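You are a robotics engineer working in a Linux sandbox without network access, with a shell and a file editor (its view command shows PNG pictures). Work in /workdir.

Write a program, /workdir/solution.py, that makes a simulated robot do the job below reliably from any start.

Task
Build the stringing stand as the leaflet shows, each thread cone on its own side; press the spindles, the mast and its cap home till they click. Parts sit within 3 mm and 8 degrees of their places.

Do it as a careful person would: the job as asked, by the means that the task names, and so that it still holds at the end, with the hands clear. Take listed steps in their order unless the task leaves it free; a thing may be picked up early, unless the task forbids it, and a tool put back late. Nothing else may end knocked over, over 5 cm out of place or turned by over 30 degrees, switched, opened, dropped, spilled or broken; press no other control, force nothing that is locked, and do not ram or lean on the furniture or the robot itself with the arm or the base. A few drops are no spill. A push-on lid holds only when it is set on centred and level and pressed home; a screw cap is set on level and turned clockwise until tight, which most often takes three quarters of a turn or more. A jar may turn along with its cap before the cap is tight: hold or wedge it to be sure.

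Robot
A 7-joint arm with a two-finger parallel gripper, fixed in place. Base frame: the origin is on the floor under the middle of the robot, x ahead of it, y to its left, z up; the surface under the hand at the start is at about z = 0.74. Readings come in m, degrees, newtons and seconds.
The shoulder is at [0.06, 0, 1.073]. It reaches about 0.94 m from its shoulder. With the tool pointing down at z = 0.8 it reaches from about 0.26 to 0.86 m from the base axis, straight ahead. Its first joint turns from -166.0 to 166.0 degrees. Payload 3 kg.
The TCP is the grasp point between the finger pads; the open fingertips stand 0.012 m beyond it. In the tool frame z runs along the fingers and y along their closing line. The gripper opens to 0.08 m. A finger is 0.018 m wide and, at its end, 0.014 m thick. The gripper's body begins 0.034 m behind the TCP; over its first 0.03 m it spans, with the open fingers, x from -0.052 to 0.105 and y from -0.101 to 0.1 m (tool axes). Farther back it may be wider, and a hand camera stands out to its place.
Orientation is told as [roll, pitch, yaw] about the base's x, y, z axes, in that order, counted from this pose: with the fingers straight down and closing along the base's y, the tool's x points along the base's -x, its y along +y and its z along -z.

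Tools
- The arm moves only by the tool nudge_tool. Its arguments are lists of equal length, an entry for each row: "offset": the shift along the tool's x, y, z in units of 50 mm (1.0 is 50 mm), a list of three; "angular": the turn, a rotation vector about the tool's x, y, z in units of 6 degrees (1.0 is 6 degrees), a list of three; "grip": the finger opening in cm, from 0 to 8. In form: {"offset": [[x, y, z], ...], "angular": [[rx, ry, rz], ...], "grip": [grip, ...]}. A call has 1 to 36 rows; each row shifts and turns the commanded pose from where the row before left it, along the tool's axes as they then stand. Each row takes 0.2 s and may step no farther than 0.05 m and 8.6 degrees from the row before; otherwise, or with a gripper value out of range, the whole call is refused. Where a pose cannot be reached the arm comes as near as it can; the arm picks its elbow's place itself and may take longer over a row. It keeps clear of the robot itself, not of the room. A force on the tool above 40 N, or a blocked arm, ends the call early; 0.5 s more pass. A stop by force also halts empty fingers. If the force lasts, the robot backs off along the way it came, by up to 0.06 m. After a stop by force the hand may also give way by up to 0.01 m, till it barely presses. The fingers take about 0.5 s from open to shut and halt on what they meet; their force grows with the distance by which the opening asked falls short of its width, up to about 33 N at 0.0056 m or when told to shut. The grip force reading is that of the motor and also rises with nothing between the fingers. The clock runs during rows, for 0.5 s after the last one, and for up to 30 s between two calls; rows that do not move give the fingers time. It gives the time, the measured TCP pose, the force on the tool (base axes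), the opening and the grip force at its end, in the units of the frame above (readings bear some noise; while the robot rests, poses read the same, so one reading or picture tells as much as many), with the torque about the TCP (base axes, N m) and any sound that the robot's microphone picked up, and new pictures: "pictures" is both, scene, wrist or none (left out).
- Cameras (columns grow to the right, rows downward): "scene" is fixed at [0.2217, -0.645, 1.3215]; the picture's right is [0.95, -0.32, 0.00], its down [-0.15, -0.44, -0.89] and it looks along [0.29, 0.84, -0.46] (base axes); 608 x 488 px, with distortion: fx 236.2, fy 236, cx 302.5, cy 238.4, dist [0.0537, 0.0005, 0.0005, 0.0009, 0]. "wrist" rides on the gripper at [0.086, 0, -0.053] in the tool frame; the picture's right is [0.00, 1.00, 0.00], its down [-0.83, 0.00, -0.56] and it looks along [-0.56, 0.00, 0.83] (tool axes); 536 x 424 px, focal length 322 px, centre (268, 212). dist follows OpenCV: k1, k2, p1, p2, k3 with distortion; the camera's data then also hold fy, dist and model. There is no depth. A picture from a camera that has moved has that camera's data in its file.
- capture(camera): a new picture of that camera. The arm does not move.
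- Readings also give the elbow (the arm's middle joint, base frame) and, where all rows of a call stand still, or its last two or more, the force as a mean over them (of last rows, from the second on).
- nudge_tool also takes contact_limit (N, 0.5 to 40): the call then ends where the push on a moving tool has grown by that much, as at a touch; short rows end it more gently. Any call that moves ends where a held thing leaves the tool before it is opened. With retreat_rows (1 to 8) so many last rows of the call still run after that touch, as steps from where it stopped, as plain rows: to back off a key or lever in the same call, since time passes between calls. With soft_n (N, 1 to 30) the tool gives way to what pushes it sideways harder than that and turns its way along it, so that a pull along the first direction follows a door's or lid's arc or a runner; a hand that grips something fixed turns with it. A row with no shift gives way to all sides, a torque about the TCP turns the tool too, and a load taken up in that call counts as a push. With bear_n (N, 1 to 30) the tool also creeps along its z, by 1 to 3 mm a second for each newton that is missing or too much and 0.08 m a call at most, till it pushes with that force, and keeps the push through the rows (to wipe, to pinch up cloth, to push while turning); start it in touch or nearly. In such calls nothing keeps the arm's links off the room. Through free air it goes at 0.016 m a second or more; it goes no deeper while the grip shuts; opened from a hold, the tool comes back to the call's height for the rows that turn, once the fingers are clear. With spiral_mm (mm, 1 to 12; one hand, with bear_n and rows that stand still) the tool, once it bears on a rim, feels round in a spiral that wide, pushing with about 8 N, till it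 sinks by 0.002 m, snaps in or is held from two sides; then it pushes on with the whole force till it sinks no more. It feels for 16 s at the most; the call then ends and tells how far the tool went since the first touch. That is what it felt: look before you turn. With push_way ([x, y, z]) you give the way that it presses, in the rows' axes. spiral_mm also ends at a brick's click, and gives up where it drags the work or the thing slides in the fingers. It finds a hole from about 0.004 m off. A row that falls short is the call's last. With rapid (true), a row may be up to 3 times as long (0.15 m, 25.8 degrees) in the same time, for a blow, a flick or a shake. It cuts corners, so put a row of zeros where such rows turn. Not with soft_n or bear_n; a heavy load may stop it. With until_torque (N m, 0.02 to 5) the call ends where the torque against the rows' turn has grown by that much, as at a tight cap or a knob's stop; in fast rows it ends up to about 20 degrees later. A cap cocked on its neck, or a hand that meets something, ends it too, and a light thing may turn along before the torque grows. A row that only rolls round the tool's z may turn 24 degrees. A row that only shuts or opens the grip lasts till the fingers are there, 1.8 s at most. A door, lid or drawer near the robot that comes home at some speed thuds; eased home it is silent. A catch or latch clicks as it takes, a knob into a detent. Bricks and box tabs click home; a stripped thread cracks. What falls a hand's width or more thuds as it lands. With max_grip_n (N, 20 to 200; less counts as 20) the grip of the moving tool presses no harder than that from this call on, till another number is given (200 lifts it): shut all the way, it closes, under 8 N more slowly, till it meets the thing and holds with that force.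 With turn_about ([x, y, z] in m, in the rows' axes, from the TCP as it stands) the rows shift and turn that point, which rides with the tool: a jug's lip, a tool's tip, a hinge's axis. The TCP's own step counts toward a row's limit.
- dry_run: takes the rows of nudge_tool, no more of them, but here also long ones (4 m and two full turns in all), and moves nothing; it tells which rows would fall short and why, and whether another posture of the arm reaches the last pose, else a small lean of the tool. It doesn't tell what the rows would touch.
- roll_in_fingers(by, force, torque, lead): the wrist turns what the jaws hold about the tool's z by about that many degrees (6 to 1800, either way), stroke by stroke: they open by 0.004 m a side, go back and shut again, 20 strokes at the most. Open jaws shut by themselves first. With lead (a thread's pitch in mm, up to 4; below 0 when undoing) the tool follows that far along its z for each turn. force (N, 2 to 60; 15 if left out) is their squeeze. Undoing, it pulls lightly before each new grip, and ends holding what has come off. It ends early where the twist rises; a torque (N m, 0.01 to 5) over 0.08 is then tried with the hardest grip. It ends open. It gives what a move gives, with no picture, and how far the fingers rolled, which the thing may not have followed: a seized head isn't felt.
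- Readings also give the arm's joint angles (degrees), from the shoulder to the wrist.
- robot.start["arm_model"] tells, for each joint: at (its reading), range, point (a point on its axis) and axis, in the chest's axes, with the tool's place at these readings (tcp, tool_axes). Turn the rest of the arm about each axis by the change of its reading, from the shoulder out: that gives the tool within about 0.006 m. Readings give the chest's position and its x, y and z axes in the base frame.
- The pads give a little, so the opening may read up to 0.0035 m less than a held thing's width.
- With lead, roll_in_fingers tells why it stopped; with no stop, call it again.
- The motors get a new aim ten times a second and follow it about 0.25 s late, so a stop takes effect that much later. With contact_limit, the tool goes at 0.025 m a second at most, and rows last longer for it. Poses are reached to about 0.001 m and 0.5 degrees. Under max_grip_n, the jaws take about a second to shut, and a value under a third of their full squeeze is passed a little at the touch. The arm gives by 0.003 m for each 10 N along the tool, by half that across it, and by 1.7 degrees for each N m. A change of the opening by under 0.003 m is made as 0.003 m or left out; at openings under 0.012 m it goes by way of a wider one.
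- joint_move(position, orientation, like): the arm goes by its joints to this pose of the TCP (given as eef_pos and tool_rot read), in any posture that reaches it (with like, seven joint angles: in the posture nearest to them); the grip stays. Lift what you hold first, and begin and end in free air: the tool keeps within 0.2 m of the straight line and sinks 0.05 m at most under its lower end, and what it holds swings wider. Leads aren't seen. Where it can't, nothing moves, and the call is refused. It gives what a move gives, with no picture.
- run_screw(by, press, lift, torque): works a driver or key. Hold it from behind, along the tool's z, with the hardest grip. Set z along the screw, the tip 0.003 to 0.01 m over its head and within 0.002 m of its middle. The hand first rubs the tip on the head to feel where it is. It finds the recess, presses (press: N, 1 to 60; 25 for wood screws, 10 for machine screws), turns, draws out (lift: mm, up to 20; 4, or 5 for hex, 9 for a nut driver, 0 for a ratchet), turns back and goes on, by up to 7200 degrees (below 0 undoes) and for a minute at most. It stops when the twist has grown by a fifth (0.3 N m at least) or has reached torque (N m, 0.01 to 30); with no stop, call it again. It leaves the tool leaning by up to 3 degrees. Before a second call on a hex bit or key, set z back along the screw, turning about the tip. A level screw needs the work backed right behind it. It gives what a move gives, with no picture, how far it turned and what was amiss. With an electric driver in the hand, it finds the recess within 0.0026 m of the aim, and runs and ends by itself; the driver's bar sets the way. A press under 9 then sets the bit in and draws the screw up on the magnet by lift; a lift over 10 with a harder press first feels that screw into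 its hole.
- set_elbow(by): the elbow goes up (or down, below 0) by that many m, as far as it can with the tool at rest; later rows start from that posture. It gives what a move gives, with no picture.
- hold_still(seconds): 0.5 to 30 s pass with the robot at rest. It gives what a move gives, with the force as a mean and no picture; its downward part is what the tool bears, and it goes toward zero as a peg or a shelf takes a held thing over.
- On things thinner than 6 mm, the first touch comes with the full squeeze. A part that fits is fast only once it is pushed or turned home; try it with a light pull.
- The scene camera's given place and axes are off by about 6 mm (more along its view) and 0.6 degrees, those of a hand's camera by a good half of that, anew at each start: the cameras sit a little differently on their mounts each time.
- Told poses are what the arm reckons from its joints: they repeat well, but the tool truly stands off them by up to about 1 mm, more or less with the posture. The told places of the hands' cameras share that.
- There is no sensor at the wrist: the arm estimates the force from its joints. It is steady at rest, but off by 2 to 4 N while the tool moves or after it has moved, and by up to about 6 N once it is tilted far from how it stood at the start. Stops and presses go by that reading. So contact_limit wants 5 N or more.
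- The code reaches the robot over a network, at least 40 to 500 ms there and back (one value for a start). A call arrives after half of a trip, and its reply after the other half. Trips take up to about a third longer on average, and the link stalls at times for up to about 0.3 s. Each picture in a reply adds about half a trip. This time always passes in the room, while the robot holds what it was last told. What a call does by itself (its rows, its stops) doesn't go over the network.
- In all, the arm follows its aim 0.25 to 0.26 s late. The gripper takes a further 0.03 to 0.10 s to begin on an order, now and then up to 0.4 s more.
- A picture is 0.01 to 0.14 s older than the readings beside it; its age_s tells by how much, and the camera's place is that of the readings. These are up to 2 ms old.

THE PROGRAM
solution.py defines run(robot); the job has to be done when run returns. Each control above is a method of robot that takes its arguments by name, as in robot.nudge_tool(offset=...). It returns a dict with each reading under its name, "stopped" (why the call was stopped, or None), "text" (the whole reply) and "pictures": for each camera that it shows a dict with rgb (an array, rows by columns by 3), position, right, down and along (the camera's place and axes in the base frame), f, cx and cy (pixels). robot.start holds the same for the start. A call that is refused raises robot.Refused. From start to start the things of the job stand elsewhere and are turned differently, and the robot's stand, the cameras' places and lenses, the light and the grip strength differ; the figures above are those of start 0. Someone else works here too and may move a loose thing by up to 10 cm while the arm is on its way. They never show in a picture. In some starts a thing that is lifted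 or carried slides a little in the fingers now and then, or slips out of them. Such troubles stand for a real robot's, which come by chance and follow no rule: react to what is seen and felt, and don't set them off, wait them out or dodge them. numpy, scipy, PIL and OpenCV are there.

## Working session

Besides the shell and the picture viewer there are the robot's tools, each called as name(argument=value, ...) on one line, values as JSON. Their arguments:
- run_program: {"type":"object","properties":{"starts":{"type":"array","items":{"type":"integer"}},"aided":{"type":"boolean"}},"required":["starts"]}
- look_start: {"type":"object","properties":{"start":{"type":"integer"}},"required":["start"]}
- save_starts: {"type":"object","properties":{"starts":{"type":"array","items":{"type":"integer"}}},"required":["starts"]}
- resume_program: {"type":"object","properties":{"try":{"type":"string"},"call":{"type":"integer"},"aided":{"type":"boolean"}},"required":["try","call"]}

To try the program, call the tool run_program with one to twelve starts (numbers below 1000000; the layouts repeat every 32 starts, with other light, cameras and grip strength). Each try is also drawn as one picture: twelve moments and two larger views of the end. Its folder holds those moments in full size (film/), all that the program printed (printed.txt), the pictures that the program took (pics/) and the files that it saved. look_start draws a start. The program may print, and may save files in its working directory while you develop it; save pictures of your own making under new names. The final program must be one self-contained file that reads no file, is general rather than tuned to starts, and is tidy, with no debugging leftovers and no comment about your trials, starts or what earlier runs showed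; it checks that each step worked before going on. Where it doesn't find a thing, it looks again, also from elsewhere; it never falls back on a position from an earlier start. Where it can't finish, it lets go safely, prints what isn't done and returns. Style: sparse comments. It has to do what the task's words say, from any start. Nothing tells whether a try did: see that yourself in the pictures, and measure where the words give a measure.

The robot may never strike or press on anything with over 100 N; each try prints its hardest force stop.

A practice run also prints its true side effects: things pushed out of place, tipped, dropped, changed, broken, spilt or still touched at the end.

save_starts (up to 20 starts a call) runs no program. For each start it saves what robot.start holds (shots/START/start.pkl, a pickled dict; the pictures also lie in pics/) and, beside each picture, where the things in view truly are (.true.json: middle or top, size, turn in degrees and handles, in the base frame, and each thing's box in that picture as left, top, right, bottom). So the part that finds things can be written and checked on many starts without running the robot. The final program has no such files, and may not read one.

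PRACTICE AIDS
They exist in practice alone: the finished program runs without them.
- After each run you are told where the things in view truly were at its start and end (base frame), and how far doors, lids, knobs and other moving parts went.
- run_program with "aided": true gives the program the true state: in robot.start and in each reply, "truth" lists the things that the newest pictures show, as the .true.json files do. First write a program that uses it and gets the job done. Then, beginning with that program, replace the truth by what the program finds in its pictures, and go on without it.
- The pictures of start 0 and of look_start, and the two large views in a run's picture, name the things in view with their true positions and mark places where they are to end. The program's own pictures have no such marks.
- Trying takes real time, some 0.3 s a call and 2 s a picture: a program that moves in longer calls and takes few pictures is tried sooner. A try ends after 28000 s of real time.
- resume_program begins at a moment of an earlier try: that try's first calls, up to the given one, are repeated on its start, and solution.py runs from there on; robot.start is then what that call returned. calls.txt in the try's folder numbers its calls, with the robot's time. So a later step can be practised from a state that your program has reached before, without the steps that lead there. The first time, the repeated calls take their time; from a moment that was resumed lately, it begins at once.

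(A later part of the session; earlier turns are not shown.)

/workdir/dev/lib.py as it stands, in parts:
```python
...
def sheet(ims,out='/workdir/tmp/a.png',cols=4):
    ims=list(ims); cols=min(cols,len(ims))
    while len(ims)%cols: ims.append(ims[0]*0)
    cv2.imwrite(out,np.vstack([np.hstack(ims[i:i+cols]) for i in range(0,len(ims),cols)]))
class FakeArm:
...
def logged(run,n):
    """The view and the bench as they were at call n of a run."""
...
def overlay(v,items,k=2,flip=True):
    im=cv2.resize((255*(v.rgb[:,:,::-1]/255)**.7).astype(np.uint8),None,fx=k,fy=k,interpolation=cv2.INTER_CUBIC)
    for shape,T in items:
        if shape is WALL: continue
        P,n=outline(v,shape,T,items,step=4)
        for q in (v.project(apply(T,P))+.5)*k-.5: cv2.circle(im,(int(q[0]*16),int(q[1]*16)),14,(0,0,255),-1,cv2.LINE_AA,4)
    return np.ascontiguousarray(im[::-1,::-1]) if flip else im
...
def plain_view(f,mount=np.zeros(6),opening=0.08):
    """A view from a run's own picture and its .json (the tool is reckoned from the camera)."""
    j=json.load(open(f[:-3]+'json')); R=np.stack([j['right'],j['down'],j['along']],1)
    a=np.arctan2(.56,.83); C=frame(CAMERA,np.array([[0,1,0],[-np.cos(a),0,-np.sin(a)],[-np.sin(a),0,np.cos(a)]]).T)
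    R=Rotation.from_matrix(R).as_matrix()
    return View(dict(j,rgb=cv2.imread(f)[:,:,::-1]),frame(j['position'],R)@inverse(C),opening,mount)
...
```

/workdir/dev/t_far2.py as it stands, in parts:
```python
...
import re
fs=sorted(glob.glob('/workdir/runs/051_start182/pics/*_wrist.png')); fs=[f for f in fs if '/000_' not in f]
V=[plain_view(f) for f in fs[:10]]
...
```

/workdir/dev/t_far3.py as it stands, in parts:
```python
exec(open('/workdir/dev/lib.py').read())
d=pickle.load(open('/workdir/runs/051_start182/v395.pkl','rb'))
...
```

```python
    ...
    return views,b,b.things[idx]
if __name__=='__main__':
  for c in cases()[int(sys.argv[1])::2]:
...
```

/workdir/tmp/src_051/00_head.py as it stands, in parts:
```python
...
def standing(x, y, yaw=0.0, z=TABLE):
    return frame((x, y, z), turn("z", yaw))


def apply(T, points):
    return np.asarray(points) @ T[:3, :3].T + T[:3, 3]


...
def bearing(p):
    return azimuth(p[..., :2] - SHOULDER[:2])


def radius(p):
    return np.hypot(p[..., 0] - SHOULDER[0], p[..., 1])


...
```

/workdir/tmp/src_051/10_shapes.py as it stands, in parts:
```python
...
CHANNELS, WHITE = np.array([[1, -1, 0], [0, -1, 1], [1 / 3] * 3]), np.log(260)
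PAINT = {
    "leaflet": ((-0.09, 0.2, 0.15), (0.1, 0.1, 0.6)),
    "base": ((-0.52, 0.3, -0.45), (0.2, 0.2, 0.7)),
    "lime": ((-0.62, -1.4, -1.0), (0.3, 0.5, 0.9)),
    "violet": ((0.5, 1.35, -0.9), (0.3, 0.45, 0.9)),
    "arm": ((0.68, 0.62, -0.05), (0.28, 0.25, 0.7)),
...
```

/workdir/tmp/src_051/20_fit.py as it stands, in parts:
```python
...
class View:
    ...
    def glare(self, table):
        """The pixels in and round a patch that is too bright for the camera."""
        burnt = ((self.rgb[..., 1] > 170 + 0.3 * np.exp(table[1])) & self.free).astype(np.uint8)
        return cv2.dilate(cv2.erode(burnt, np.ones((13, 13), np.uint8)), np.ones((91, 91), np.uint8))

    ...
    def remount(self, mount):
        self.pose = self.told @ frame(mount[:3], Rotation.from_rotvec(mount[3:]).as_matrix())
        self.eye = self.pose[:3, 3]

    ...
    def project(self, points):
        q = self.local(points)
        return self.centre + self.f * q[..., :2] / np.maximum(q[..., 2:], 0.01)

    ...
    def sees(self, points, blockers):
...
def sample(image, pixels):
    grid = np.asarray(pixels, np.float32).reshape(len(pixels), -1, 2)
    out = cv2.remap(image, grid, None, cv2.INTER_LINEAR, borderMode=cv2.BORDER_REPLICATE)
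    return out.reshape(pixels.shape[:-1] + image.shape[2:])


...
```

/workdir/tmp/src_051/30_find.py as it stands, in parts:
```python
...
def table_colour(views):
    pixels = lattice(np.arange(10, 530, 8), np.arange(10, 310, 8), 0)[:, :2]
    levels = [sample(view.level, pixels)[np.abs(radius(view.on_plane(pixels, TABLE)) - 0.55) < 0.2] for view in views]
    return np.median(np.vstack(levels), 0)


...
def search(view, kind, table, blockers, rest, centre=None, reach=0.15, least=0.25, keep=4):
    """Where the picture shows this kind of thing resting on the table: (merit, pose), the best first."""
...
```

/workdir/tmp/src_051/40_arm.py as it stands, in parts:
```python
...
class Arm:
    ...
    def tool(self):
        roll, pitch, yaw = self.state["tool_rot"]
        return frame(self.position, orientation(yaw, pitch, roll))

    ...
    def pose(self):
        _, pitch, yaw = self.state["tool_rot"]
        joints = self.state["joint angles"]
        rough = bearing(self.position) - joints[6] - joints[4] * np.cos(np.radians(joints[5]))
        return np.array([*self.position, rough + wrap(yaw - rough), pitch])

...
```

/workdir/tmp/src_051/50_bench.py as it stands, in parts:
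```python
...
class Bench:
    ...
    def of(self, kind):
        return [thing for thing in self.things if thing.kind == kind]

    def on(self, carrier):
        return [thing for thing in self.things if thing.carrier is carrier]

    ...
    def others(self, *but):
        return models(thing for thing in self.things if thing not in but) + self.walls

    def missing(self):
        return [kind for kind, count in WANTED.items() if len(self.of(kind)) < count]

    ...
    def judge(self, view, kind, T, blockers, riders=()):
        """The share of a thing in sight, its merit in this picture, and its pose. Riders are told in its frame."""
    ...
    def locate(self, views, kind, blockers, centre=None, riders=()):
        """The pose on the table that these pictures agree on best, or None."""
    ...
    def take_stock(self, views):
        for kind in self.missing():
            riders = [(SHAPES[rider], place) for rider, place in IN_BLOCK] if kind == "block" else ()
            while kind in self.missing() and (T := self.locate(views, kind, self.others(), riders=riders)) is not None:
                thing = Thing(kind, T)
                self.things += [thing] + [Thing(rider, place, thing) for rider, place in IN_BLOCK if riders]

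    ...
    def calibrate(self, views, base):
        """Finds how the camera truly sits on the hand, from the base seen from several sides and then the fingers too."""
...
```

run_program(starts=[191,192,193,194,195,196,197,198,199,200,201,202])

```text
start 191: the program ran to its end; ended at 623 s after 271 calls; force stops 0; side effects: none; picture: runs/052_start191/film.png
truly, at the start (base frame, m): stringing stand base middle [0.651, 0.46, 0.753], turned 110.0 degrees; cone seat middle [0.385, 0.443, 0.751], turned -19.0 degrees; lime thread cone middle [0.504, 0.755, 0.798], turned -98.0 degrees; cone seat middle [0.32, 0.617, 0.751], turned -20.0 degrees; violet thread cone middle [0.471, 0.556, 0.798], turned 141.0 degrees; thread guide arm middle [0.542, 0.236, 0.746], turned -29.0 degrees; small bead cup middle [0.398, 0.691, 0.753], turned 108.0 degrees; cone spindle middle [0.747, 0.281, 0.803], turned -11.0 degrees; cone spindle middle [0.801, 0.271, 0.803], turned -11.0 degrees; square mast middle [0.855, 0.26, 0.85], turned -11.0 degrees; mast cap middle [0.721, 0.175, 0.75], turned 2.0 degrees; spindle block middle [0.801, 0.271, 0.754], turned -11.0 degrees
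truly, at the end (base frame, m): stringing stand base middle [0.572, 0.407, 0.753], turned 97.0 degrees; cone seat middle [0.544, 0.473, 0.777], turned 31.0 degrees; lime thread cone middle [0.563, 0.333, 0.835], turned 89.0 degrees; cone seat middle [0.562, 0.334, 0.777], turned -53.0 degrees; violet thread cone middle [0.544, 0.473, 0.835], turned 125.0 degrees; thread guide arm middle [0.552, 0.404, 0.932], turned 97.0 degrees; small bead cup middle [0.607, 0.411, 0.761], turned 163.0 degrees; square mast middle [0.553, 0.404, 0.849], turned -83.0 degrees; mast cap middle [0.553, 0.404, 0.948], turned 63.0 degrees
Trying again: spindle for the lime cone (it is not where it was)
The stand is built.

start 192: the program ran to its end; ended at 508 s after 265 calls; force stops 0; side effects: none; picture: runs/052_start192/film.png
truly, at the start (base frame, m): stringing stand base middle [0.532, 0.428, 0.753], turned 35.0 degrees; cone seat middle [0.422, 0.239, 0.751], turned -130.0 degrees; lime thread cone middle [0.418, 0.554, 0.798], turned 134.0 degrees; cone seat middle [0.268, 0.363, 0.751], turned 162.0 degrees; violet thread cone middle [0.468, 0.678, 0.798], turned 0.0 degrees; thread guide arm middle [0.699, 0.092, 0.746], turned -65.0 degrees; small bead cup middle [0.217, 0.615, 0.753], turned 33.0 degrees; cone spindle middle [0.681, 0.312, 0.803], turned -27.0 degrees; cone spindle middle [0.73, 0.288, 0.803], turned -27.0 degrees; square mast middle [0.779, 0.263, 0.85], turned -27.0 degrees; mast cap middle [0.607, 0.248, 0.75], turned -69.0 degrees
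truly, at the end (base frame, m): stringing stand base middle [0.532, 0.428, 0.753], turned 35.0 degrees; lime thread cone middle [0.464, 0.406, 0.835], turned 122.0 degrees; violet thread cone middle [0.579, 0.485, 0.835], turned -87.0 degrees; thread guide arm middle [0.521, 0.444, 0.932], turned 34.0 degrees; small bead cup middle [0.553, 0.399, 0.761], turned 3.0 degrees; square mast middle [0.521, 0.444, 0.849], turned -145.0 degrees; mast cap middle [0.521, 0.444, 0.948], turned -38.0 degrees; stringing stand leaflet middle [0.826, 0.493, 0.873], turned -46.0 degrees; spindle block middle [0.73, 0.288, 0.754], turned -27.0 degrees
The stand is built.

start 193: the program ran to its end; ended at 766 s after 359 calls; force stops 0; side effects: none; picture: runs/052_start193/film.png
truly, at the start (base frame, m): stringing stand base middle [0.413, 0.42, 0.753], turned 87.0 degrees; cone seat middle [0.512, 0.608, 0.751], turned 144.0 degrees; lime thread cone middle [0.467, 0.799, 0.798], turned -106.0 degrees; cone seat middle [0.233, 0.618, 0.751], turned -130.0 degrees; violet thread cone middle [0.36, 0.67, 0.798], turned -1.0 degrees; thread guide arm middle [0.513, 0.185, 0.746], turned -79.0 degrees; small bead cup middle [0.076, 0.707, 0.753], turned 139.0 degrees; cone spindle middle [0.678, 0.361, 0.803], turned -48.0 degrees; cone spindle middle [0.714, 0.321, 0.803], turned -48.0 degrees; square mast middle [0.751, 0.28, 0.85], turned -48.0 degrees; mast cap middle [0.584, 0.489, 0.75], turned -127.0 degrees
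truly, at the end (base frame, m): stringing stand base middle [0.413, 0.42, 0.753], turned 87.0 degrees; lime thread cone middle [0.389, 0.35, 0.835], turned 94.0 degrees; violet thread cone middle [0.398, 0.492, 0.835], turned -59.0 degrees; thread guide arm middle [0.393, 0.422, 0.932], turned -94.0 degrees; small bead cup middle [0.448, 0.418, 0.761], turned -41.0 degrees; square mast middle [0.393, 0.421, 0.849], turned -94.0 degrees; mast cap middle [0.393, 0.421, 0.948], turned -118.0 degrees
Trying again: seat for the lime cone (it slipped in the fingers)
Trying again: violet cone (it slipped in the fingers)
Trying again: violet cone (it is not where it was)
Trying again: violet cone (it slipped in the fingers)
The stand is built.

start 194: the program ran to its end; ended at 508 s after 257 calls; force stops 0; side effects: none; picture: runs/052_start194/film.png
truly, at the start (base frame, m): stringing stand base middle [0.631, -0.009, 0.753], turned -92.0 degrees; cone seat middle [0.659, 0.476, 0.751], turned -166.0 degrees; lime thread cone middle [0.763, 0.261, 0.798], turned 159.0 degrees; cone seat middle [0.781, 0.09, 0.751], turned 177.0 degrees; violet thread cone middle [0.471, -0.049, 0.798], turned -13.0 degrees; thread guide arm middle [0.442, -0.296, 0.746], turned 154.0 degrees; small bead cup middle [0.63, 0.298, 0.753], turned 137.0 degrees; cone spindle middle [0.679, -0.213, 0.803], turned -99.0 degrees; cone spindle middle [0.671, -0.267, 0.803], turned -99.0 degrees; square mast middle [0.663, -0.322, 0.85], turned -99.0 degrees; mast cap middle [0.525, 0.184, 0.75], turned -110.0 degrees
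truly, at the end (base frame, m): stringing stand base middle [0.631, -0.009, 0.753], turned -92.0 degrees; cone seat middle [0.654, 0.06, 0.777], turned 77.0 degrees; lime thread cone middle [0.655, 0.06, 0.835], turned 78.0 degrees; cone seat middle [0.649, -0.08, 0.777], turned -139.0 degrees; violet thread cone middle [0.649, -0.081, 0.835], turned 16.0 degrees; thread guide arm middle [0.651, -0.01, 0.932], turned -92.0 degrees; small bead cup middle [0.596, -0.007, 0.761], turned 36.0 degrees; square mast middle [0.651, -0.01, 0.849], turned -92.0 degrees; mast cap middle [0.651, -0.01, 0.948], turned -84.0 degrees
The stand is built.

start 195: the program ran to its end; ended at 491 s after 242 calls; force stops 0; side effects: none; picture: runs/052_start195/film.png
truly, at the start (base frame, m): stringing stand base middle [0.554, 0.399, 0.753], turned -42.0 degrees; cone seat middle [0.294, 0.455, 0.751], turned 134.0 degrees; lime thread cone middle [0.499, 0.662, 0.798], turned 48.0 degrees; cone seat middle [0.398, 0.326, 0.751], turned 26.0 degrees; violet thread cone middle [0.407, 0.529, 0.798], turned -50.0 degrees; thread guide arm middle [0.49, 0.18, 0.746], turned -104.0 degrees; small bead cup middle [0.447, 0.741, 0.753], turned -14.0 degrees; cone spindle middle [0.716, 0.316, 0.803], turned -35.0 degrees; cone spindle middle [0.761, 0.284, 0.803], turned -35.0 degrees; square mast middle [0.805, 0.253, 0.85], turned -35.0 degrees; mast cap middle [0.348, 0.401, 0.75], turned 92.0 degrees; spindle block middle [0.761, 0.284, 0.754], turned -35.0 degrees
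truly, at the end (base frame, m): stringing stand base middle [0.554, 0.399, 0.753], turned -42.0 degrees; lime thread cone middle [0.515, 0.46, 0.835], turned -78.0 degrees; cone seat middle [0.516, 0.46, 0.777], turned 51.0 degrees; violet thread cone middle [0.618, 0.366, 0.835], turned -122.0 degrees; thread guide arm middle [0.567, 0.414, 0.932], turned -42.0 degrees; small bead cup middle [0.53, 0.373, 0.761], turned -27.0 degrees; square mast middle [0.567, 0.413, 0.849], turned -133.0 degrees; mast cap middle [0.567, 0.413, 0.948], turned 167.0 degrees
The stand is built.

start 196: the program ran to its end; ended at 715 s after 331 calls; force stops 0; side effects: none; picture: runs/052_start196/film.png
truly, at the start (base frame, m): stringing stand base middle [0.605, 0.004, 0.753], turned -85.0 degrees; cone seat middle [0.517, 0.175, 0.751], turned -15.0 degrees; lime thread cone middle [0.701, 0.188, 0.798], turned 26.0 degrees; cone seat middle [0.769, 0.437, 0.751], turned -54.0 degrees; violet thread cone middle [0.484, 0.32, 0.798], turned 99.0 degrees; thread guide arm middle [0.476, -0.014, 0.746], turned 107.0 degrees; small bead cup middle [0.534, 0.438, 0.753], turned 44.0 degrees; cone spindle middle [0.581, -0.222, 0.803], turned -107.0 degrees; cone spindle middle [0.565, -0.275, 0.803], turned -107.0 degrees; square mast middle [0.548, -0.327, 0.85], turned -107.0 degrees; mast cap middle [0.679, -0.272, 0.75], turned -156.0 degrees; spindle block middle [0.565, -0.275, 0.754], turned -107.0 degrees
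truly, at the end (base frame, m): stringing stand base middle [0.605, 0.004, 0.753], turned -85.0 degrees; cone seat middle [0.618, 0.076, 0.777], turned -64.0 degrees; lime thread cone middle [0.619, 0.075, 0.835], turned 17.0 degrees; cone seat middle [0.631, -0.064, 0.777], turned 116.0 degrees; violet thread cone middle [0.632, -0.064, 0.835], turned -4.0 degrees; thread guide arm middle [0.625, 0.006, 0.932], turned 95.0 degrees; small bead cup middle [0.57, 0.001, 0.761], turned -64.0 degrees; square mast middle [0.625, 0.006, 0.849], turned -85.0 degrees; mast cap middle [0.625, 0.006, 0.948], turned -59.0 degrees
Trying again: seat for the violet cone (it is not where it was)
Trying again: violet cone (it slipped in the fingers)
Trying again: mast (it slipped in the fingers)
Trying again: guide arm (it slipped in the fingers)
The stand is built.

start 197: the program ran to its end; ended at 606 s after 279 calls; force stops 0; side effects: none; picture: runs/052_start197/film.png
truly, at the start (base frame, m): stringing stand base middle [0.667, -0.155, 0.753], turned 83.0 degrees; cone seat middle [0.439, -0.193, 0.751], turned 85.0 degrees; lime thread cone middle [0.637, 0.275, 0.798], turned -29.0 degrees; cone seat middle [0.532, 0.025, 0.751], turned -81.0 degrees; violet thread cone middle [0.76, 0.159, 0.798], turned -113.0 degrees; thread guide arm middle [0.573, -0.37, 0.746], turned 168.0 degrees; small bead cup middle [0.538, 0.15, 0.753], turned 149.0 degrees; cone spindle middle [0.727, -0.33, 0.803], turned -94.0 degrees; cone spindle middle [0.724, -0.385, 0.803], turned -94.0 degrees; square mast middle [0.72, -0.44, 0.85], turned -94.0 degrees; mast cap middle [0.553, -0.072, 0.75], turned -175.0 degrees; spindle block middle [0.724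, -0.385, 0.754], turned -94.0 degrees
truly, at the end (base frame, m): stringing stand base middle [0.667, -0.155, 0.753], turned 84.0 degrees; cone seat middle [0.64, -0.222, 0.777], turned 79.0 degrees; lime thread cone middle [0.641, -0.222, 0.835], turned -75.0 degrees; cone seat middle [0.654, -0.083, 0.777], turned -32.0 degrees; violet thread cone middle [0.655, -0.083, 0.835], turned -152.0 degrees; thread guide arm middle [0.647, -0.152, 0.932], turned -96.0 degrees; small bead cup middle [0.702, -0.159, 0.761], turned -141.0 degrees; square mast middle [0.647, -0.153, 0.849], turned 174.0 degrees; mast cap middle [0.647, -0.153, 0.948], turned 142.0 degrees
Trying again: guide arm (it slipped in the fingers)
The stand is built.

start 198: the program ran to its end; ended at 3414 s after 841 calls; force stops 11, the hardest at 40 N; side effects: none; picture: runs/052_start198/film.png
truly, at the start (base frame, m): stringing stand base middle [0.533, 0.406, 0.753], turned -49.0 degrees; cone seat middle [0.425, 0.724, 0.751], turned 169.0 degrees; lime thread cone middle [0.244, 0.604, 0.798], turned 154.0 degrees; cone seat middle [0.384, 0.629, 0.751], turned -28.0 degrees; violet thread cone middle [0.627, 0.5, 0.798], turned -1.0 degrees; thread guide arm middle [0.787, 0.41, 0.746], turned -31.0 degrees; small bead cup middle [0.361, 0.265, 0.753], turned 49.0 degrees; cone spindle middle [0.744, 0.289, 0.803], turned -47.0 degrees; cone spindle middle [0.781, 0.249, 0.803], turned -47.0 degrees; square mast middle [0.818, 0.208, 0.85], turned -47.0 degrees; mast cap middle [0.524, 0.244, 0.75], turned -26.0 degrees
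truly, at the end (base frame, m): stringing stand base middle [0.533, 0.406, 0.753], turned -49.0 degrees; cone seat middle [0.594, 0.366, 0.777], turned 20.0 degrees; lime thread cone middle [0.502, 0.472, 0.835], turned 128.0 degrees; violet thread cone middle [0.595, 0.367, 0.835], turned -74.0 degrees; thread guide arm middle [0.548, 0.419, 0.932], turned -49.0 degrees; small bead cup middle [0.507, 0.383, 0.761], turned -41.0 degrees; square mast middle [0.548, 0.419, 0.849], turned -139.0 degrees; mast cap middle [0.548, 0.419, 0.948], turned 77.0 degrees
Trying again: guide arm (it is not where it was)
Trying again: guide arm (it is not where it was)
Trying again: guide arm (the hand can't get at it)
Trying again: guide arm (the grip missed)
The stand is built.

start 199: the program ran to its end; ended at 636 s after 304 calls; force stops 0; side effects: none; picture: runs/052_start199/film.png
truly, at the start (base frame, m): stringing stand base middle [0.58, 0.368, 0.753], turned -45.0 degrees; cone seat middle [0.526, 0.207, 0.751], turned -126.0 degrees; lime thread cone middle [0.336, 0.395, 0.798], turned -8.0 degrees; cone seat middle [0.392, 0.305, 0.751], turned -118.0 degrees; violet thread cone middle [0.359, 0.538, 0.798], turned -134.0 degrees; thread guide arm middle [0.648, 0.156, 0.746], turned -114.0 degrees; small bead cup middle [0.199, 0.569, 0.753], turned 86.0 degrees; cone spindle middle [0.796, 0.272, 0.803], turned -17.0 degrees; cone spindle middle [0.849, 0.256, 0.803], turned -17.0 degrees; square mast middle [0.901, 0.24, 0.85], turned -17.0 degrees; mast cap middle [0.669, 0.517, 0.75], turned -4.0 degrees
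truly, at the end (base frame, m): stringing stand base middle [0.58, 0.368, 0.753], turned -45.0 degrees; lime thread cone middle [0.545, 0.432, 0.835], turned -21.0 degrees; violet thread cone middle [0.645, 0.333, 0.835], turned 169.0 degrees; thread guide arm middle [0.594, 0.382, 0.932], turned -45.0 degrees; small bead cup middle [0.556, 0.343, 0.761], turned -22.0 degrees; square mast middle [0.594, 0.382, 0.849], turned -45.0 degrees; mast cap middle [0.594, 0.382, 0.948], turned -104.0 degrees
Trying again: seat for the violet cone (it is not where it was)
Trying again: guide arm (it slipped in the fingers)
The stand is built.

start 200: the program ran to its end; ended at 586 s after 291 calls; force stops 0; side effects: none; picture: runs/052_start200/film.png
truly, at the start (base frame, m): stringing stand base middle [0.651, -0.092, 0.753], turned -102.0 degrees; cone seat middle [0.727, 0.095, 0.751], turned 26.0 degrees; lime thread cone middle [0.63, 0.173, 0.798], turned -178.0 degrees; cone seat middle [0.699, 0.314, 0.751], turned -41.0 degrees; violet thread cone middle [0.429, 0.061, 0.798], turned 0.0 degrees; thread guide arm middle [0.431, -0.108, 0.746], turned -54.0 degrees; small bead cup middle [0.48, 0.269, 0.753], turned -180.0 degrees; cone spindle middle [0.733, -0.278, 0.803], turned -86.0 degrees; cone spindle middle [0.737, -0.333, 0.803], turned -86.0 degrees; square mast middle [0.741, -0.388, 0.85], turned -86.0 degrees; mast cap middle [0.53, -0.047, 0.75], turned 12.0 degrees
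truly, at the end (base frame, m): stringing stand base middle [0.652, -0.092, 0.753], turned -102.0 degrees; lime thread cone middle [0.685, -0.028, 0.835], turned 163.0 degrees; violet thread cone middle [0.656, -0.165, 0.835], turned 0.0 degrees; thread guide arm middle [0.671, -0.096, 0.932], turned 78.0 degrees; small bead cup middle [0.618, -0.085, 0.761], turned 39.0 degrees; square mast middle [0.671, -0.096, 0.849], turned 168.0 degrees; mast cap middle [0.671, -0.096, 0.948], turned 67.0 degrees
Trying again: violet cone (it slipped in the fingers)
The stand is built.

start 201: the program ran to its end; ended at 564 s after 267 calls; force stops 0; side effects: none; picture: runs/052_start201/film.png
truly, at the start (base frame, m): stringing stand base middle [0.687, 0.204, 0.753], turned 68.0 degrees; cone seat middle [0.494, 0.137, 0.751], turned 148.0 degrees; lime thread cone middle [0.647, 0.418, 0.798], turned -88.0 degrees; cone seat middle [0.7, 0.569, 0.751], turned -47.0 degrees; violet thread cone middle [0.502, 0.372, 0.798], turned -79.0 degrees; thread guide arm middle [0.52, -0.042, 0.746], turned -52.0 degrees; small bead cup middle [0.514, 0.515, 0.753], turned -24.0 degrees; cone spindle middle [0.679, -0.057, 0.803], turned -89.0 degrees; cone spindle middle [0.68, -0.112, 0.803], turned -89.0 degrees; square mast middle [0.681, -0.167, 0.85], turned -89.0 degrees; mast cap middle [0.813, -0.089, 0.75], turned 23.0 degrees
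truly, at the end (base frame, m): stringing stand base middle [0.687, 0.204, 0.753], turned 68.0 degrees; cone seat middle [0.642, 0.147, 0.777], turned 145.0 degrees; lime thread cone middle [0.643, 0.148, 0.835], turned -139.0 degrees; cone seat middle [0.694, 0.277, 0.777], turned -149.0 degrees; violet thread cone middle [0.694, 0.276, 0.835], turned -83.0 degrees; thread guide arm middle [0.668, 0.212, 0.932], turned 68.0 degrees; small bead cup middle [0.719, 0.192, 0.761], turned 16.0 degrees; square mast middle [0.668, 0.212, 0.849], turned -22.0 degrees; mast cap middle [0.668, 0.212, 0.948], turned 175.0 degrees; stringing stand leaflet middle [0.944, 0.172, 0.873], turned -99.0 degrees
The stand is built.

start 202: the program ran to its end; ended at 548 s after 248 calls; force stops 0; side effects: none; picture: runs/052_start202/film.png
truly, at the start (base frame, m): stringing stand base middle [0.503, -0.446, 0.753], turned -126.0 degrees; cone seat middle [0.27, -0.366, 0.751], turned -122.0 degrees; lime thread cone middle [0.523, -0.148, 0.798], turned -72.0 degrees; cone seat middle [0.596, -0.257, 0.751], turned -156.0 degrees; violet thread cone middle [0.417, -0.261, 0.798], turned 173.0 degrees; thread guide arm middle [0.194, -0.593, 0.746], turned -124.0 degrees; small bead cup middle [0.724, -0.467, 0.753], turned -168.0 degrees; cone spindle middle [0.354, -0.611, 0.803], turned -136.0 degrees; cone spindle middle [0.314, -0.648, 0.803], turned -136.0 degrees; square mast middle [0.274, -0.686, 0.85], turned -136.0 degrees; mast cap middle [0.434, -0.627, 0.75], turned 156.0 degrees
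truly, at the end (base frame, m): stringing stand base middle [0.503, -0.446, 0.753], turned -126.0 degrees; cone seat middle [0.478, -0.515, 0.777], turned -125.0 degrees; lime thread cone middle [0.56, -0.402, 0.835], turned -93.0 degrees; cone seat middle [0.561, -0.402, 0.777], turned -179.0 degrees; violet thread cone middle [0.479, -0.516, 0.835], turned 127.0 degrees; thread guide arm middle [0.52, -0.458, 0.932], turned 54.0 degrees; small bead cup middle [0.475, -0.426, 0.761], turned -101.0 degrees; square mast middle [0.519, -0.458, 0.849], turned -127.0 degrees; mast cap middle [0.519, -0.458, 0.948], turned 25.0 degrees; stringing stand leaflet middle [0.539, -0.725, 0.873], turned -133.0 degrees
The stand is built.
```

View /workdir/runs/052_start198/film.png

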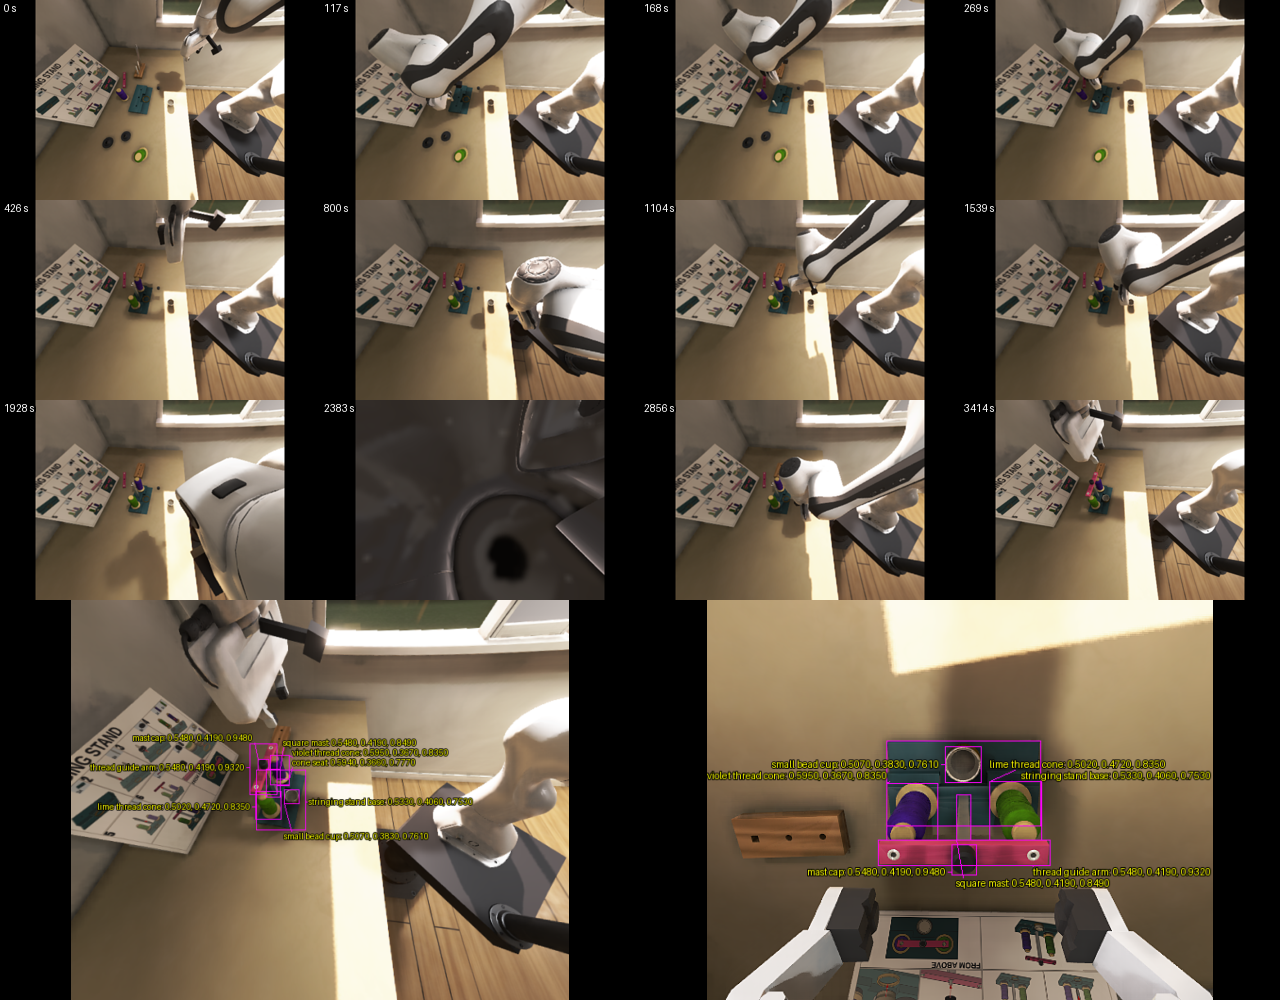

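```bash
cd /workdir; cat runs/052_start198/printed.txt; ls runs/052_start198/; tail -n +195 runs/052_start198/calls.txt | awk '{printf "%s:%d%s ", $1,$2,substr($4,1,1)}' | cut -c1-5000; grep -v "nudge_tool$\|capture$" runs/052_start198/calls.txt | head -20
```

```text
Trying again: guide arm (it is not where it was)
Trying again: guide arm (it is not where it was)
Trying again: guide arm (the hand can't get at it)
Trying again: guide arm (the grip missed)
The stand is built.
calls.txt
film
film.png
pics
printed.txt
solution.py
195:474c 196:507n 197:508n 198:508c 199:512n 200:513n 201:513c 202:519n 203:520n 204:520c 205:543n 206:546n 207:550n 208:552n 209:553n 210:557n 211:558c 212:561n 213:562c 214:567n 215:567c 216:600n 217:601n 218:601c 219:605n 220:607n 221:607c 222:613n 223:614n 224:614c 225:639n 226:642n 227:646n 228:649n 229:651n 230:655n 231:655c 232:660n 233:660c 234:665n 235:666c 236:698n 237:699n 238:700c 239:703n 240:705n 241:705c 242:710n 243:711n 244:712c 245:737n 246:739n 247:742n 248:746n 249:747n 250:749n 251:756n 252:756c 253:760n 254:760c 255:766n 256:766c 257:799n 258:800n 259:801c 260:804n 261:805n 262:806c 263:811n 264:812n 265:812c 266:830n 267:833n 268:836n 269:838n 270:840n 271:844n 272:847j 273:849n 274:849c 275:852n 276:853c 277:858n 278:859c 279:891n 280:894n 281:894c 282:898n 283:900n 284:901c 285:906n 286:909n 287:909c 288:930n 289:933n 290:937n 291:939n 292:941n 293:944n 294:944c 295:948n 296:948c 297:954n 298:954c 299:987n 300:989n 301:990c 302:993n 303:994n 304:995c 305:1000n 306:1002n 307:1002c 308:1033n 309:1037n 310:1040n 311:1043n 312:1045n 313:1048n 314:1048c 315:1052n 316:1052c 317:1057n 318:1058c 319:1090n 320:1092n 321:1092c 322:1096n 323:1098n 324:1098c 325:1104n 326:1105n 327:1106c 328:1139n 329:1139c 330:1143n 331:1144c 332:1149n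 333:1149c 334:1182n 335:1184n 336:1185c 337:1189n 338:1190n 339:1190c 340:1195n 341:1197n 342:1198c 343:1216n 344:1220n 345:1224n 346:1226n 347:1228n 348:1229n 349:1231n 350:1234n 351:1235c 352:1238n 353:1239c 354:1244n 355:1244c 356:1277n 357:1279n 358:1279c 359:1283n 360:1284n 361:1285c 362:1290n 363:1291n 364:1292c 365:1310n 366:1313n 367:1317n 368:1319n 369:1321n 370:1324n 371:1325c 372:1328n 373:1328c 374:1334n 375:1334c 376:1367n 377:1368n 378:1369c 379:1373n 380:1374n 381:1375c 382:1381n 383:1382n 384:1382c 385:1412n 386:1412c 387:1416n 388:1416c 389:1422n 390:1422c 391:1455n 392:1457n 393:1458c 394:1462n 395:1463n 396:1463c 397:1468n 398:1469n 399:1470c 400:1495n 401:1495c 402:1499n 403:1499c 404:1505n 405:1505c 406:1538n 407:1539n 408:1540c 409:1543n 410:1544n 411:1545c 412:1550n 413:1551n 414:1552c 415:1582n 416:1582c 417:1586n 418:1586c 419:1592n 420:1592c 421:1625n 422:1627n 423:1628c 424:1632n 425:1633n 426:1633c 427:1639n 428:1640n 429:1640c 430:1664n 431:1667n 432:1671n 433:1674n 434:1675n 435:1679n 436:1682j 437:1684n 438:1684c 439:1688n 440:1688c 441:1694n 442:1694c 443:1727n 444:1728n 445:1728c 446:1732n 447:1733n 448:1733c 449:1739n 450:1740n 451:1740c 452:1762n 453:1762c 454:1766n 455:1766c 456:1772n 457:1772c 458:1805n 459:1807n 460:1807c 461:1811n 462:1812n 463:1813c 464:1818n 465:1821n 466:1821c 467:1854n 468:1854c 469:1858n 470:1858c 471:1864n 472:1864c 473:1897n 474:1899n 475:1899c 476:1903n 477:1905n 478:1905c 479:1910n 480:1912n 481:1912c 482:1928n 483:1928c 484:1932n 485:1932c 486:1937n 487:1938c 488:1971n 489:1973n 490:1973c 491:1977n 492:1978n 493:1978c 494:1984n 495:1986n 496:1986c 497:2019n 498:2023n 499:2027n 500:2029n 501:2031n 502:2034n 503:2034c 504:2038n 505:2038c 506:2044n 507:2044c 508:2077n 509:2078n 510:2079c 511:2083n 512:2084n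 513:2084c 514:2090n 515:2091n 516:2091c 517:2118n 518:2121n 519:2125n 520:2128n 521:2129n 522:2133n 523:2133c 524:2137n 525:2137c 526:2142n 527:2143c 528:2175n 529:2177n 530:2177c 531:2181n 532:2183n 533:2183c 534:2189n 535:2191n 536:2191c 537:2217n 538:2217c 539:2221n 540:2221c 541:2226n 542:2227c 543:2259n 544:2261n 545:2261c 546:2265n 547:2267n 548:2267c 549:2273n 550:2275n 551:2275c 552:2308n 553:2308c 554:2312n 555:2312c 556:2318n 557:2318c 558:2343n 559:2344n 560:2345c 561:2348n 562:2350n 563:2351c 564:2356n 565:2358n 566:2359c 567:2373n 568:2373c 569:2377n 570:2377c 571:2383n 572:2383c 573:2416n 574:2419n 575:2419c 576:2423n 577:2425n 578:2425c 579:2431n 580:2432n 581:2433c 582:2447n 583:2447c 584:2451n 585:2451c 586:2457n 587:2457c 588:2464n 589:2465n 590:2465c 591:2469n 592:2470n 593:2471c 594:2476n 595:2477n 596:2478c 597:2492n 598:2492c 599:2495n 600:2496c 601:2501n 602:2501c 603:2523n 604:2524n 605:2525c 606:2528n 607:2530n 608:2530c 609:2535n 610:2537n 611:2537c 612:2553n 613:2556n 614:2560n 615:2562n 616:2564n 617:2567n 618:2567c 619:2571n 620:2571c 621:2577n 622:2577c 623:2609n 624:2611n 625:2611c 626:2615n 627:2616n 628:2616c 629:2622n 630:2623n 631:2623c 632:2645n 633:2646c 634:2649n 635:2649c 636:2655n 637:2655c 638:2688n 639:2689n 640:2690c 641:2694n 642:2696n 643:2696c 644:2701n 645:2703n 646:2703c 647:2727n 648:2727c 649:2731n 650:2731c 651:2737n 652:2737c 653:2770n 654:2772n 655:2772c 656:2776n 657:2778n 658:2779c 659:2784n 660:2786n 661:2786c 662:2813n 663:2813c 664:2817n 665:2817c 666:2823n 667:2823c 668:2856n 669:2857n 670:2858c 671:2862n 672:2863n 673:2864c 674:2869n 675:2871n 676:2871c 677:2894n 678:2894c 679:2898n 680:2898c 681:2903n 682:2904c 683:2913n 684:2914n 685:2914c 686:2918n 687:2919n 688:2920c 689:2925n 690:2926n 691:2927c 692:2949n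 693:2949c 694:2953n 695:2953c 696:2959n 697:2959c 698:2982n 699:2984n 700:2984c 701:2988n 702:2989n 703:2990c 704:2995n 705:2997n 
272 847.2 s joint_move
436 1682.9 s joint_move
```

```bash
cd /workdir && sed -n 165,212p runs/052_start198/calls.txt | awk '{printf "%s:%d%s ", $1,$2,substr($4,1,1)}'; echo; cat > dev/t_198.py <<'E'
exec(open('/workdir/dev/lib.py').read())
run='/workdir/runs/052_start198'
calls=[int(l.split()[0]) for l in open(run+'/calls.txt') if 'capture' in l]
fs=[f for f in sorted(glob.glob(run+'/pics/*_wrist.png'),key=lambda f:int(f.split('/')[-1].split('_')[0])) if '/000_' not in f]
F=dict(zip(calls,fs))
if __name__=='__main__':
    print(len(calls),len(fs))
    ims=[]
    for c in [c for c in calls if int(sys.argv[1])<=c][:12]:
        v=plain_view(F[c]); im=(255*(v.rgb[:,:,::-1]/255)**.8).astype(np.uint8).copy(); cv2.putText(im,f'{c} r{radius(v.tool[:3,3]):.2f} b{bearing(v.tool[:3,3]):.0f} z{v.tool[2,3]:.2f}',(5,20),0,.7,(0,0,255),2); ims.append(cv2.resize(im,None,fx=.75,fy=.75))
    sheet(ims,cols=4)
E
python3 dev/t_198.py 172
```

```text
165:403c 166:406n 167:409n 168:410n 169:412n 170:413n 171:414n 172:415n 173:417n 174:418n 175:419n 176:421n 177:422c 178:425n 179:425c 180:434n 181:437n 182:437c 183:439n 184:445n 185:445c 186:453n 187:456n 188:456c 189:459n 190:464n 191:464c 192:468n 193:468c 194:474n 195:474c 196:507n 197:508n 198:508c 199:512n 200:513n 201:513c 202:519n 203:520n 204:520c 205:543n 206:546n 207:550n 208:552n 209:553n 210:557n 211:558c 212:561n 
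261 261
```

View /workdir/tmp/a.png

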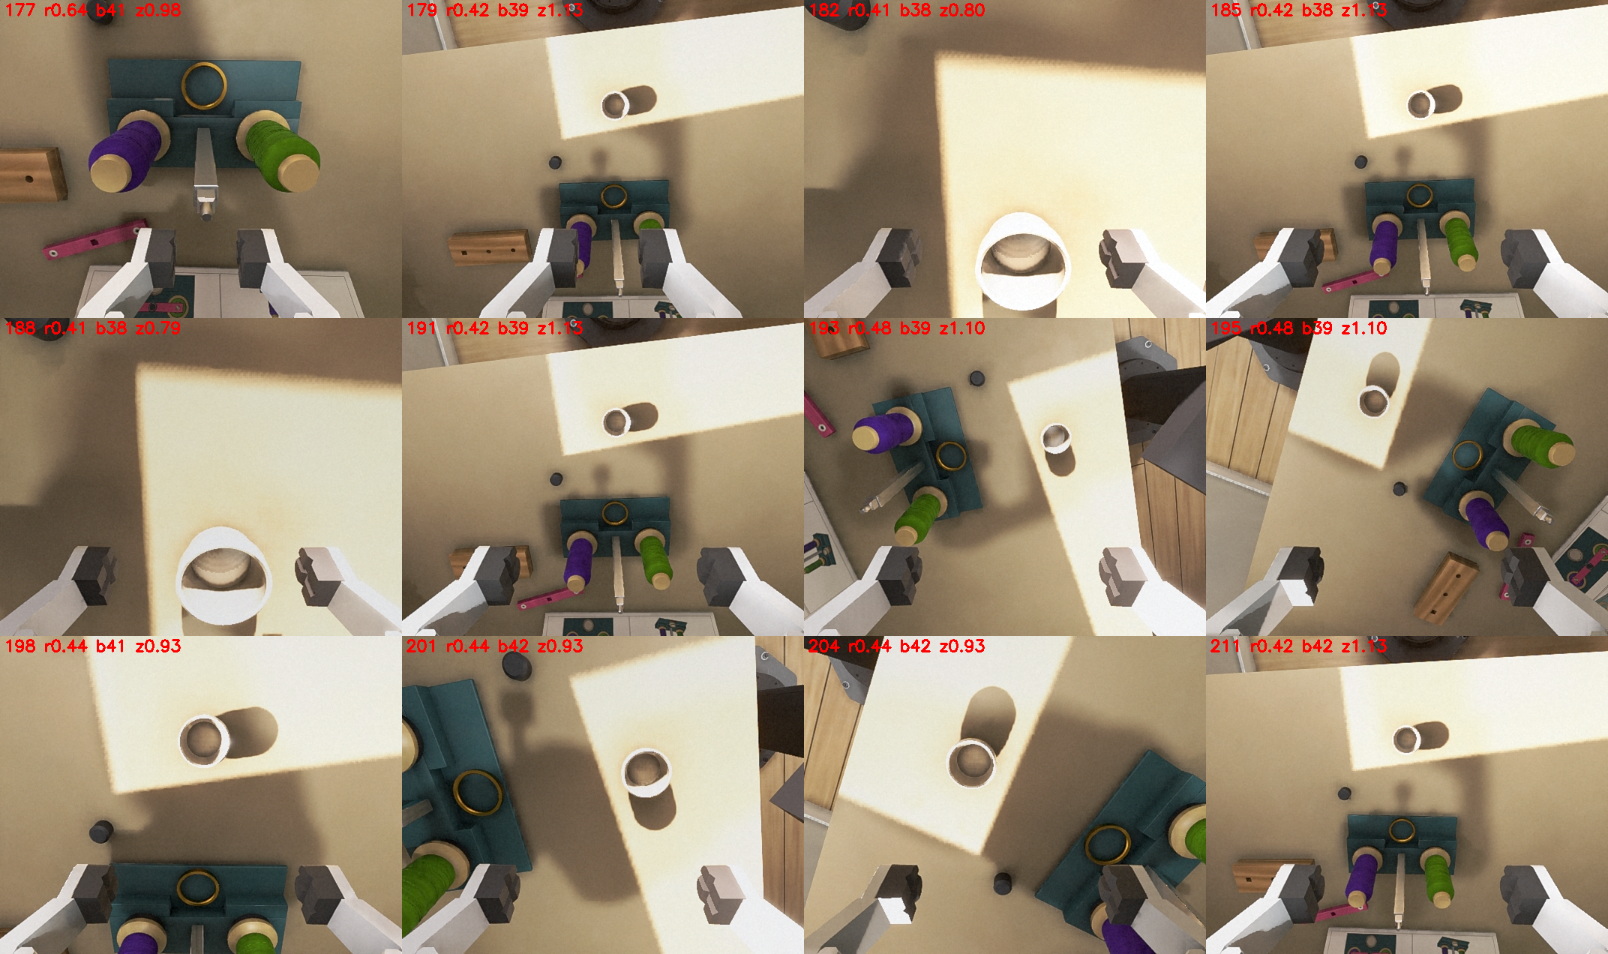

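```bash
cd /workdir && cat > dev/t_198b.py <<'E'
__name__='x'; exec(open('/workdir/dev/t_198.py').read())
V=[plain_view(f) for f in fs[:12]]
for c,v in zip(calls,V): print(c,v.tool[:3,3].round(3),end='; ')
a=FakeArm(); b=Bench(a); b.table=table_colour(V[:4]); print(np.exp(b.table))
base=b.locate(V[1:4],'base',[]); print(b.calibrate(V[3:7],base),b.mount)
for v in V: v.remount(b.mount)
b.take_stock(V[1:4]); print(b.missing(),[(t.kind,t.pose[:2,3].round(3).tolist()) for t in b.things])
pickle.dump(dict(things=[(t.kind,t.place,-1 if t.carrier is None else b.things.index(t.carrier)) for t in b.things],mount=b.mount,table=b.table),open(run+'/v0.pkl','wb'))
arm=b.of('arm')[0]; ims=[]
for v in V[1:4]:
    for T in (arm.pose,standing(.787,.41,-31)):
        s,m,U=b.judge(v,'arm',T,b.others(arm)); print('%.2f %.2f'%(s,m),(np.exp(np.median(sample(v.level,v.project(apply(U,arm.shape.core))),0))-8).round())
    print([(round(float(m),2),T[:2,3].round(3).tolist()) for m,T in search(v,'arm',b.table,b.others(arm),np.eye(4))])
    ims.append(overlay(v,[(arm.shape,arm.pose)],k=1,flip=False))
sheet(ims)
E
OMP_NUM_THREADS=1 python3 dev/t_198b.py
cat > dev/t_sun.py <<'E'
exec(open('/workdir/dev/lib.py').read())
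# real things in glare: which gain explains them
import re
out=[]
for run in sorted(glob.glob('/workdir/runs/0[2-4]*_start*')):
    vs=sorted(int(f.split('/v')[-1][:-4]) for f in glob.glob(run+'/v*.pkl'))
    if len(vs)<20: continue
    try: b=logged(run,vs[12])[1]
    except Exception as e: continue
    if b.table is None or b.missing(): continue
    for n in vs[1:4]:
        v=logged(run,n)[0]; v.remount(b.mount)
        burnt=cv2.erode(((v.rgb[...,1]>170+.3*np.exp(b.table[1]))&v.free).astype(np.uint8),np.ones((13,13),np.uint8))
        if not burnt.any(): continue
        g=v.glare(b.table); sun=np.median(v.rgb[burnt>0],0)
        for t in b.on(None):
            if t.kind in('leaflet',): continue
            pts=apply(t.pose,t.shape.core); seen=v.sees(pts,b.others(t))
            if seen.mean()<.6: continue
            px=v.project(pts[seen])
            if sample(g,px).mean()<.5: continue
            lev=sample(v.level,px); mean,width=np.array(PAINT[t.kind]); plain=b.table+np.linalg.solve(CHANNELS,mean)
            ms=[np.exp(-.5*(((lev-np.minimum(plain+k,WHITE))@CHANNELS.T/width)**2).sum(-1)).mean() for k in (0,.7,1.4,2.1)]
            if np.argmax(ms)>0: print(run[14:],n,t.kind,(np.exp(np.median(lev,0))-8).round(),'table',(np.exp(b.table)-8).round(),'sun',sun,np.round(ms,2),flush=True)
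E
OMP_NUM_THREADS=1 timeout 500 python3 dev/t_sun.py > tmp/sun.txt; wc -l tmp/sun.txt; sort -k3,3 -s tmp/sun.txt | awk '!seen[$1 $3]++' | cut -c1-150 | head -70
```

```text
2 [0.546 0.115 1.15 ]; 4 [0.525 0.114 1.151]; 6 [0.24  0.443 1.151]; 8 [0.423 0.311 1.151]; 10 [0.518 0.395 1.05 ]; 12 [0.533 0.408 1.05 ]; 14 [0.564 0.434 1.051]; 16 [0.644 0.201 1.13 ]; 19 [0.742 0.287 0.885]; 26 [0.501 0.471 0.875]; 29 [0.501 0.47  0.851]; 43 [0.501 0.47  0.881]; [151.61034 130.01459  96.23342]
True [-0.00216265  0.00058044 -0.0052682   0.00434406 -0.00355098 -0.00229221]
[] [('leaflet', [0.702, 0.591]), ('base', [0.532, 0.403]), ('lime', [0.243, 0.603]), ('violet', [0.627, 0.502]), ('arm', [0.786, 0.407]), ('seat', [0.383, 0.628]), ('seat', [0.424, 0.721]), ('block', [0.779, 0.247]), ('spindle', [0.742, 0.288]), ('spindle', [0.779, 0.247]), ('mast', [0.816, 0.207]), ('cap', [0.524, 0.241]), ('cup', [0.359, 0.265])]
0.50 0.40 [123.  50.  61.]
0.50 0.40 [123.  50.  61.]
[(0.16, [0.403, 0.273]), (0.16, [0.329, 0.336]), (0.14, [0.803, 0.398]), (0.08, [0.78, 0.397])]
0.00 0.00 [73. 46. 41.]
0.00 0.00 [93. 45. 49.]
[(0.19, [0.399, 0.275]), (0.18, [0.375, 0.295]), (0.18, [0.343, 0.323]), (0.15, [0.415, 0.261])]
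0.92 0.44 [103.  33.  50.]
1.00 0.40 [103.  33.  50.]
[(0.3, [0.786, 0.407]), (0.19, [0.402, 0.274]), (0.17, [0.814, 0.39]), (0.11, [0.802, 0.407])]
51 tmp/sun.txt
046_start3 6 arm [245. 183. 218.] table [196. 179. 136.] sun [238. 233. 196.] [0.2  0.76 0.51 0.51]
039_start1006 6 base [133. 173. 162.] table [246. 207. 158.] sun [255. 241. 201.] [0.61 0.63 0.37 0.37]
022_start72 4 cap [86. 85. 87.] table [208. 181. 140.] sun [255. 235. 191.] [0.82 0.88 0.3  0.26]
023_start108 8 cap [110. 107.  99.] table [217. 189. 138.] sun [255. 242. 185.] [0.66 0.92 0.41 0.35]
025_start85 6 cap [88. 91. 91.] table [203. 182. 135.] sun [251. 235. 181.] [0.78 0.89 0.33 0.28]
028_start85 6 cap [88. 90. 91.] table [203. 182. 135.] sun [250. 234. 180.] [0.78 0.88 0.32 0.27]
039_start1091 8 cap [117. 111. 107.] table [216. 190. 146.] sun [249. 238. 197.] [0.55 0.84 0.41 0.41]
046_start3 4 cap [90. 94. 92.] table [196. 179. 136.] sun [255. 255. 217.] [0.59 0.9  0.49 0.42]
046_start85 6 cap [88. 90. 91.] table [203. 182. 135.] sun [251. 235. 181.] [0.78 0.88 0.32 0.27]
049_start178 6 cap [77. 72. 68.] table [194. 167. 122.] sun [255. 255. 254.] [0.51 0.63 0.29 0.2 ]
023_start107 6 cup [230. 214. 190.] table [190. 151. 101.] sun [252. 249. 245.] [0.4  0.47 0.47 0.47]
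024_start75 6 cup [249. 247. 237.] table [226. 198. 147.] sun [255. 249. 194.] [0.63 0.81 0.81 0.81]
024_start79 6 cup [217. 218. 217.] table [184. 169. 133.] sun [237.  239.5 244. ] [0.78 0.91 0.91 0.91]
025_start79 6 cup [218. 220. 219.] table [184. 169. 133.] sun [237.  239.  243.5] [0.77 0.93 0.93 0.93]
029_start139 6 cup [220. 222. 220.] table [156. 141. 107.] sun [234. 238. 241.] [0.56 0.92 0.92 0.92]
039_start1039 6 cup [198. 196. 194.] table [154. 135. 102.] sun [242. 227. 189.] [0.54 0.83 0.83 0.83]
039_start155 6 lime [226. 221. 155.] table [121.  95.  71.] sun [230. 217. 193.] [0.21 0.28 0.22 0.36]
047_start155 6 lime [226. 221. 152.] table [122.  95.  71.] sun [230. 217. 193.] [0.22 0.28 0.22 0.36]
048_start155 6 lime [226. 221. 154.] table [121.  95.  71.] sun [230. 217. 193.] [0.22 0.28 0.22 0.36]
021_start23 4 seat [89. 90. 90.] table [178. 155. 113.] sun [239. 224. 172.] [0.61 0.97 0.49 0.31]
022_start64 4 seat [76. 72. 69.] table [193. 162. 115.] sun [249. 228. 179.] [0.77 0.89 0.33 0.2 ]
022_start69 4 seat [69. 72. 74.] table [181. 169. 131.] sun [254. 253. 225.] [0.81 0.86 0.3  0.2 ]
023_start101 6 seat [86. 87. 90.] table [205. 183. 140.] sun [255. 239. 193.] [0.79 0.92 0.34 0.29]
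023_start108 8 seat [93. 90. 85.] table [217. 189. 138.] sun [255. 242. 185.] [0.75 0.88 0.32 0.28]
024_start75 8 seat [107. 106. 102.] table [226. 198. 147.] sun [254. 246. 233.] [0.7  0.95 0.42 0.42]
029_start128 4 seat [98. 89. 83.] table [208. 171. 117.] sun [252. 244. 207.] [0.63 0.89 0.4  0.23]
030_start144 6 seat [102.  94.  88.] table [233. 206. 149.] sun [255. 247. 193.] [0.65 0.72 0.26 0.26]
039_start1006 8 seat [106.  91.  83.] table [246. 207. 158.] sun [255. 243. 197.] [0.47 0.48 0.15 0.15]
039_start1091 8 seat [114. 108. 104.] table [216. 190. 146.] sun [249. 238. 197.] [0.54 0.82 0.39 0.41]
046_start3 4 seat [96. 99. 99.] table [196. 179. 136.] sun [255. 255. 217.] [0.68 0.95 0.43 0.35]
023_start105 8 violet [105.  46. 190.] table [193. 153. 114.] sun [246. 222. 211.] [0.61 0.69 0.21 0.15]
039_start1039 4 violet [132.  58. 202.] table [154. 135. 102.] sun [230. 227. 204.] [0.46 0.63 0.34 0.27]
```

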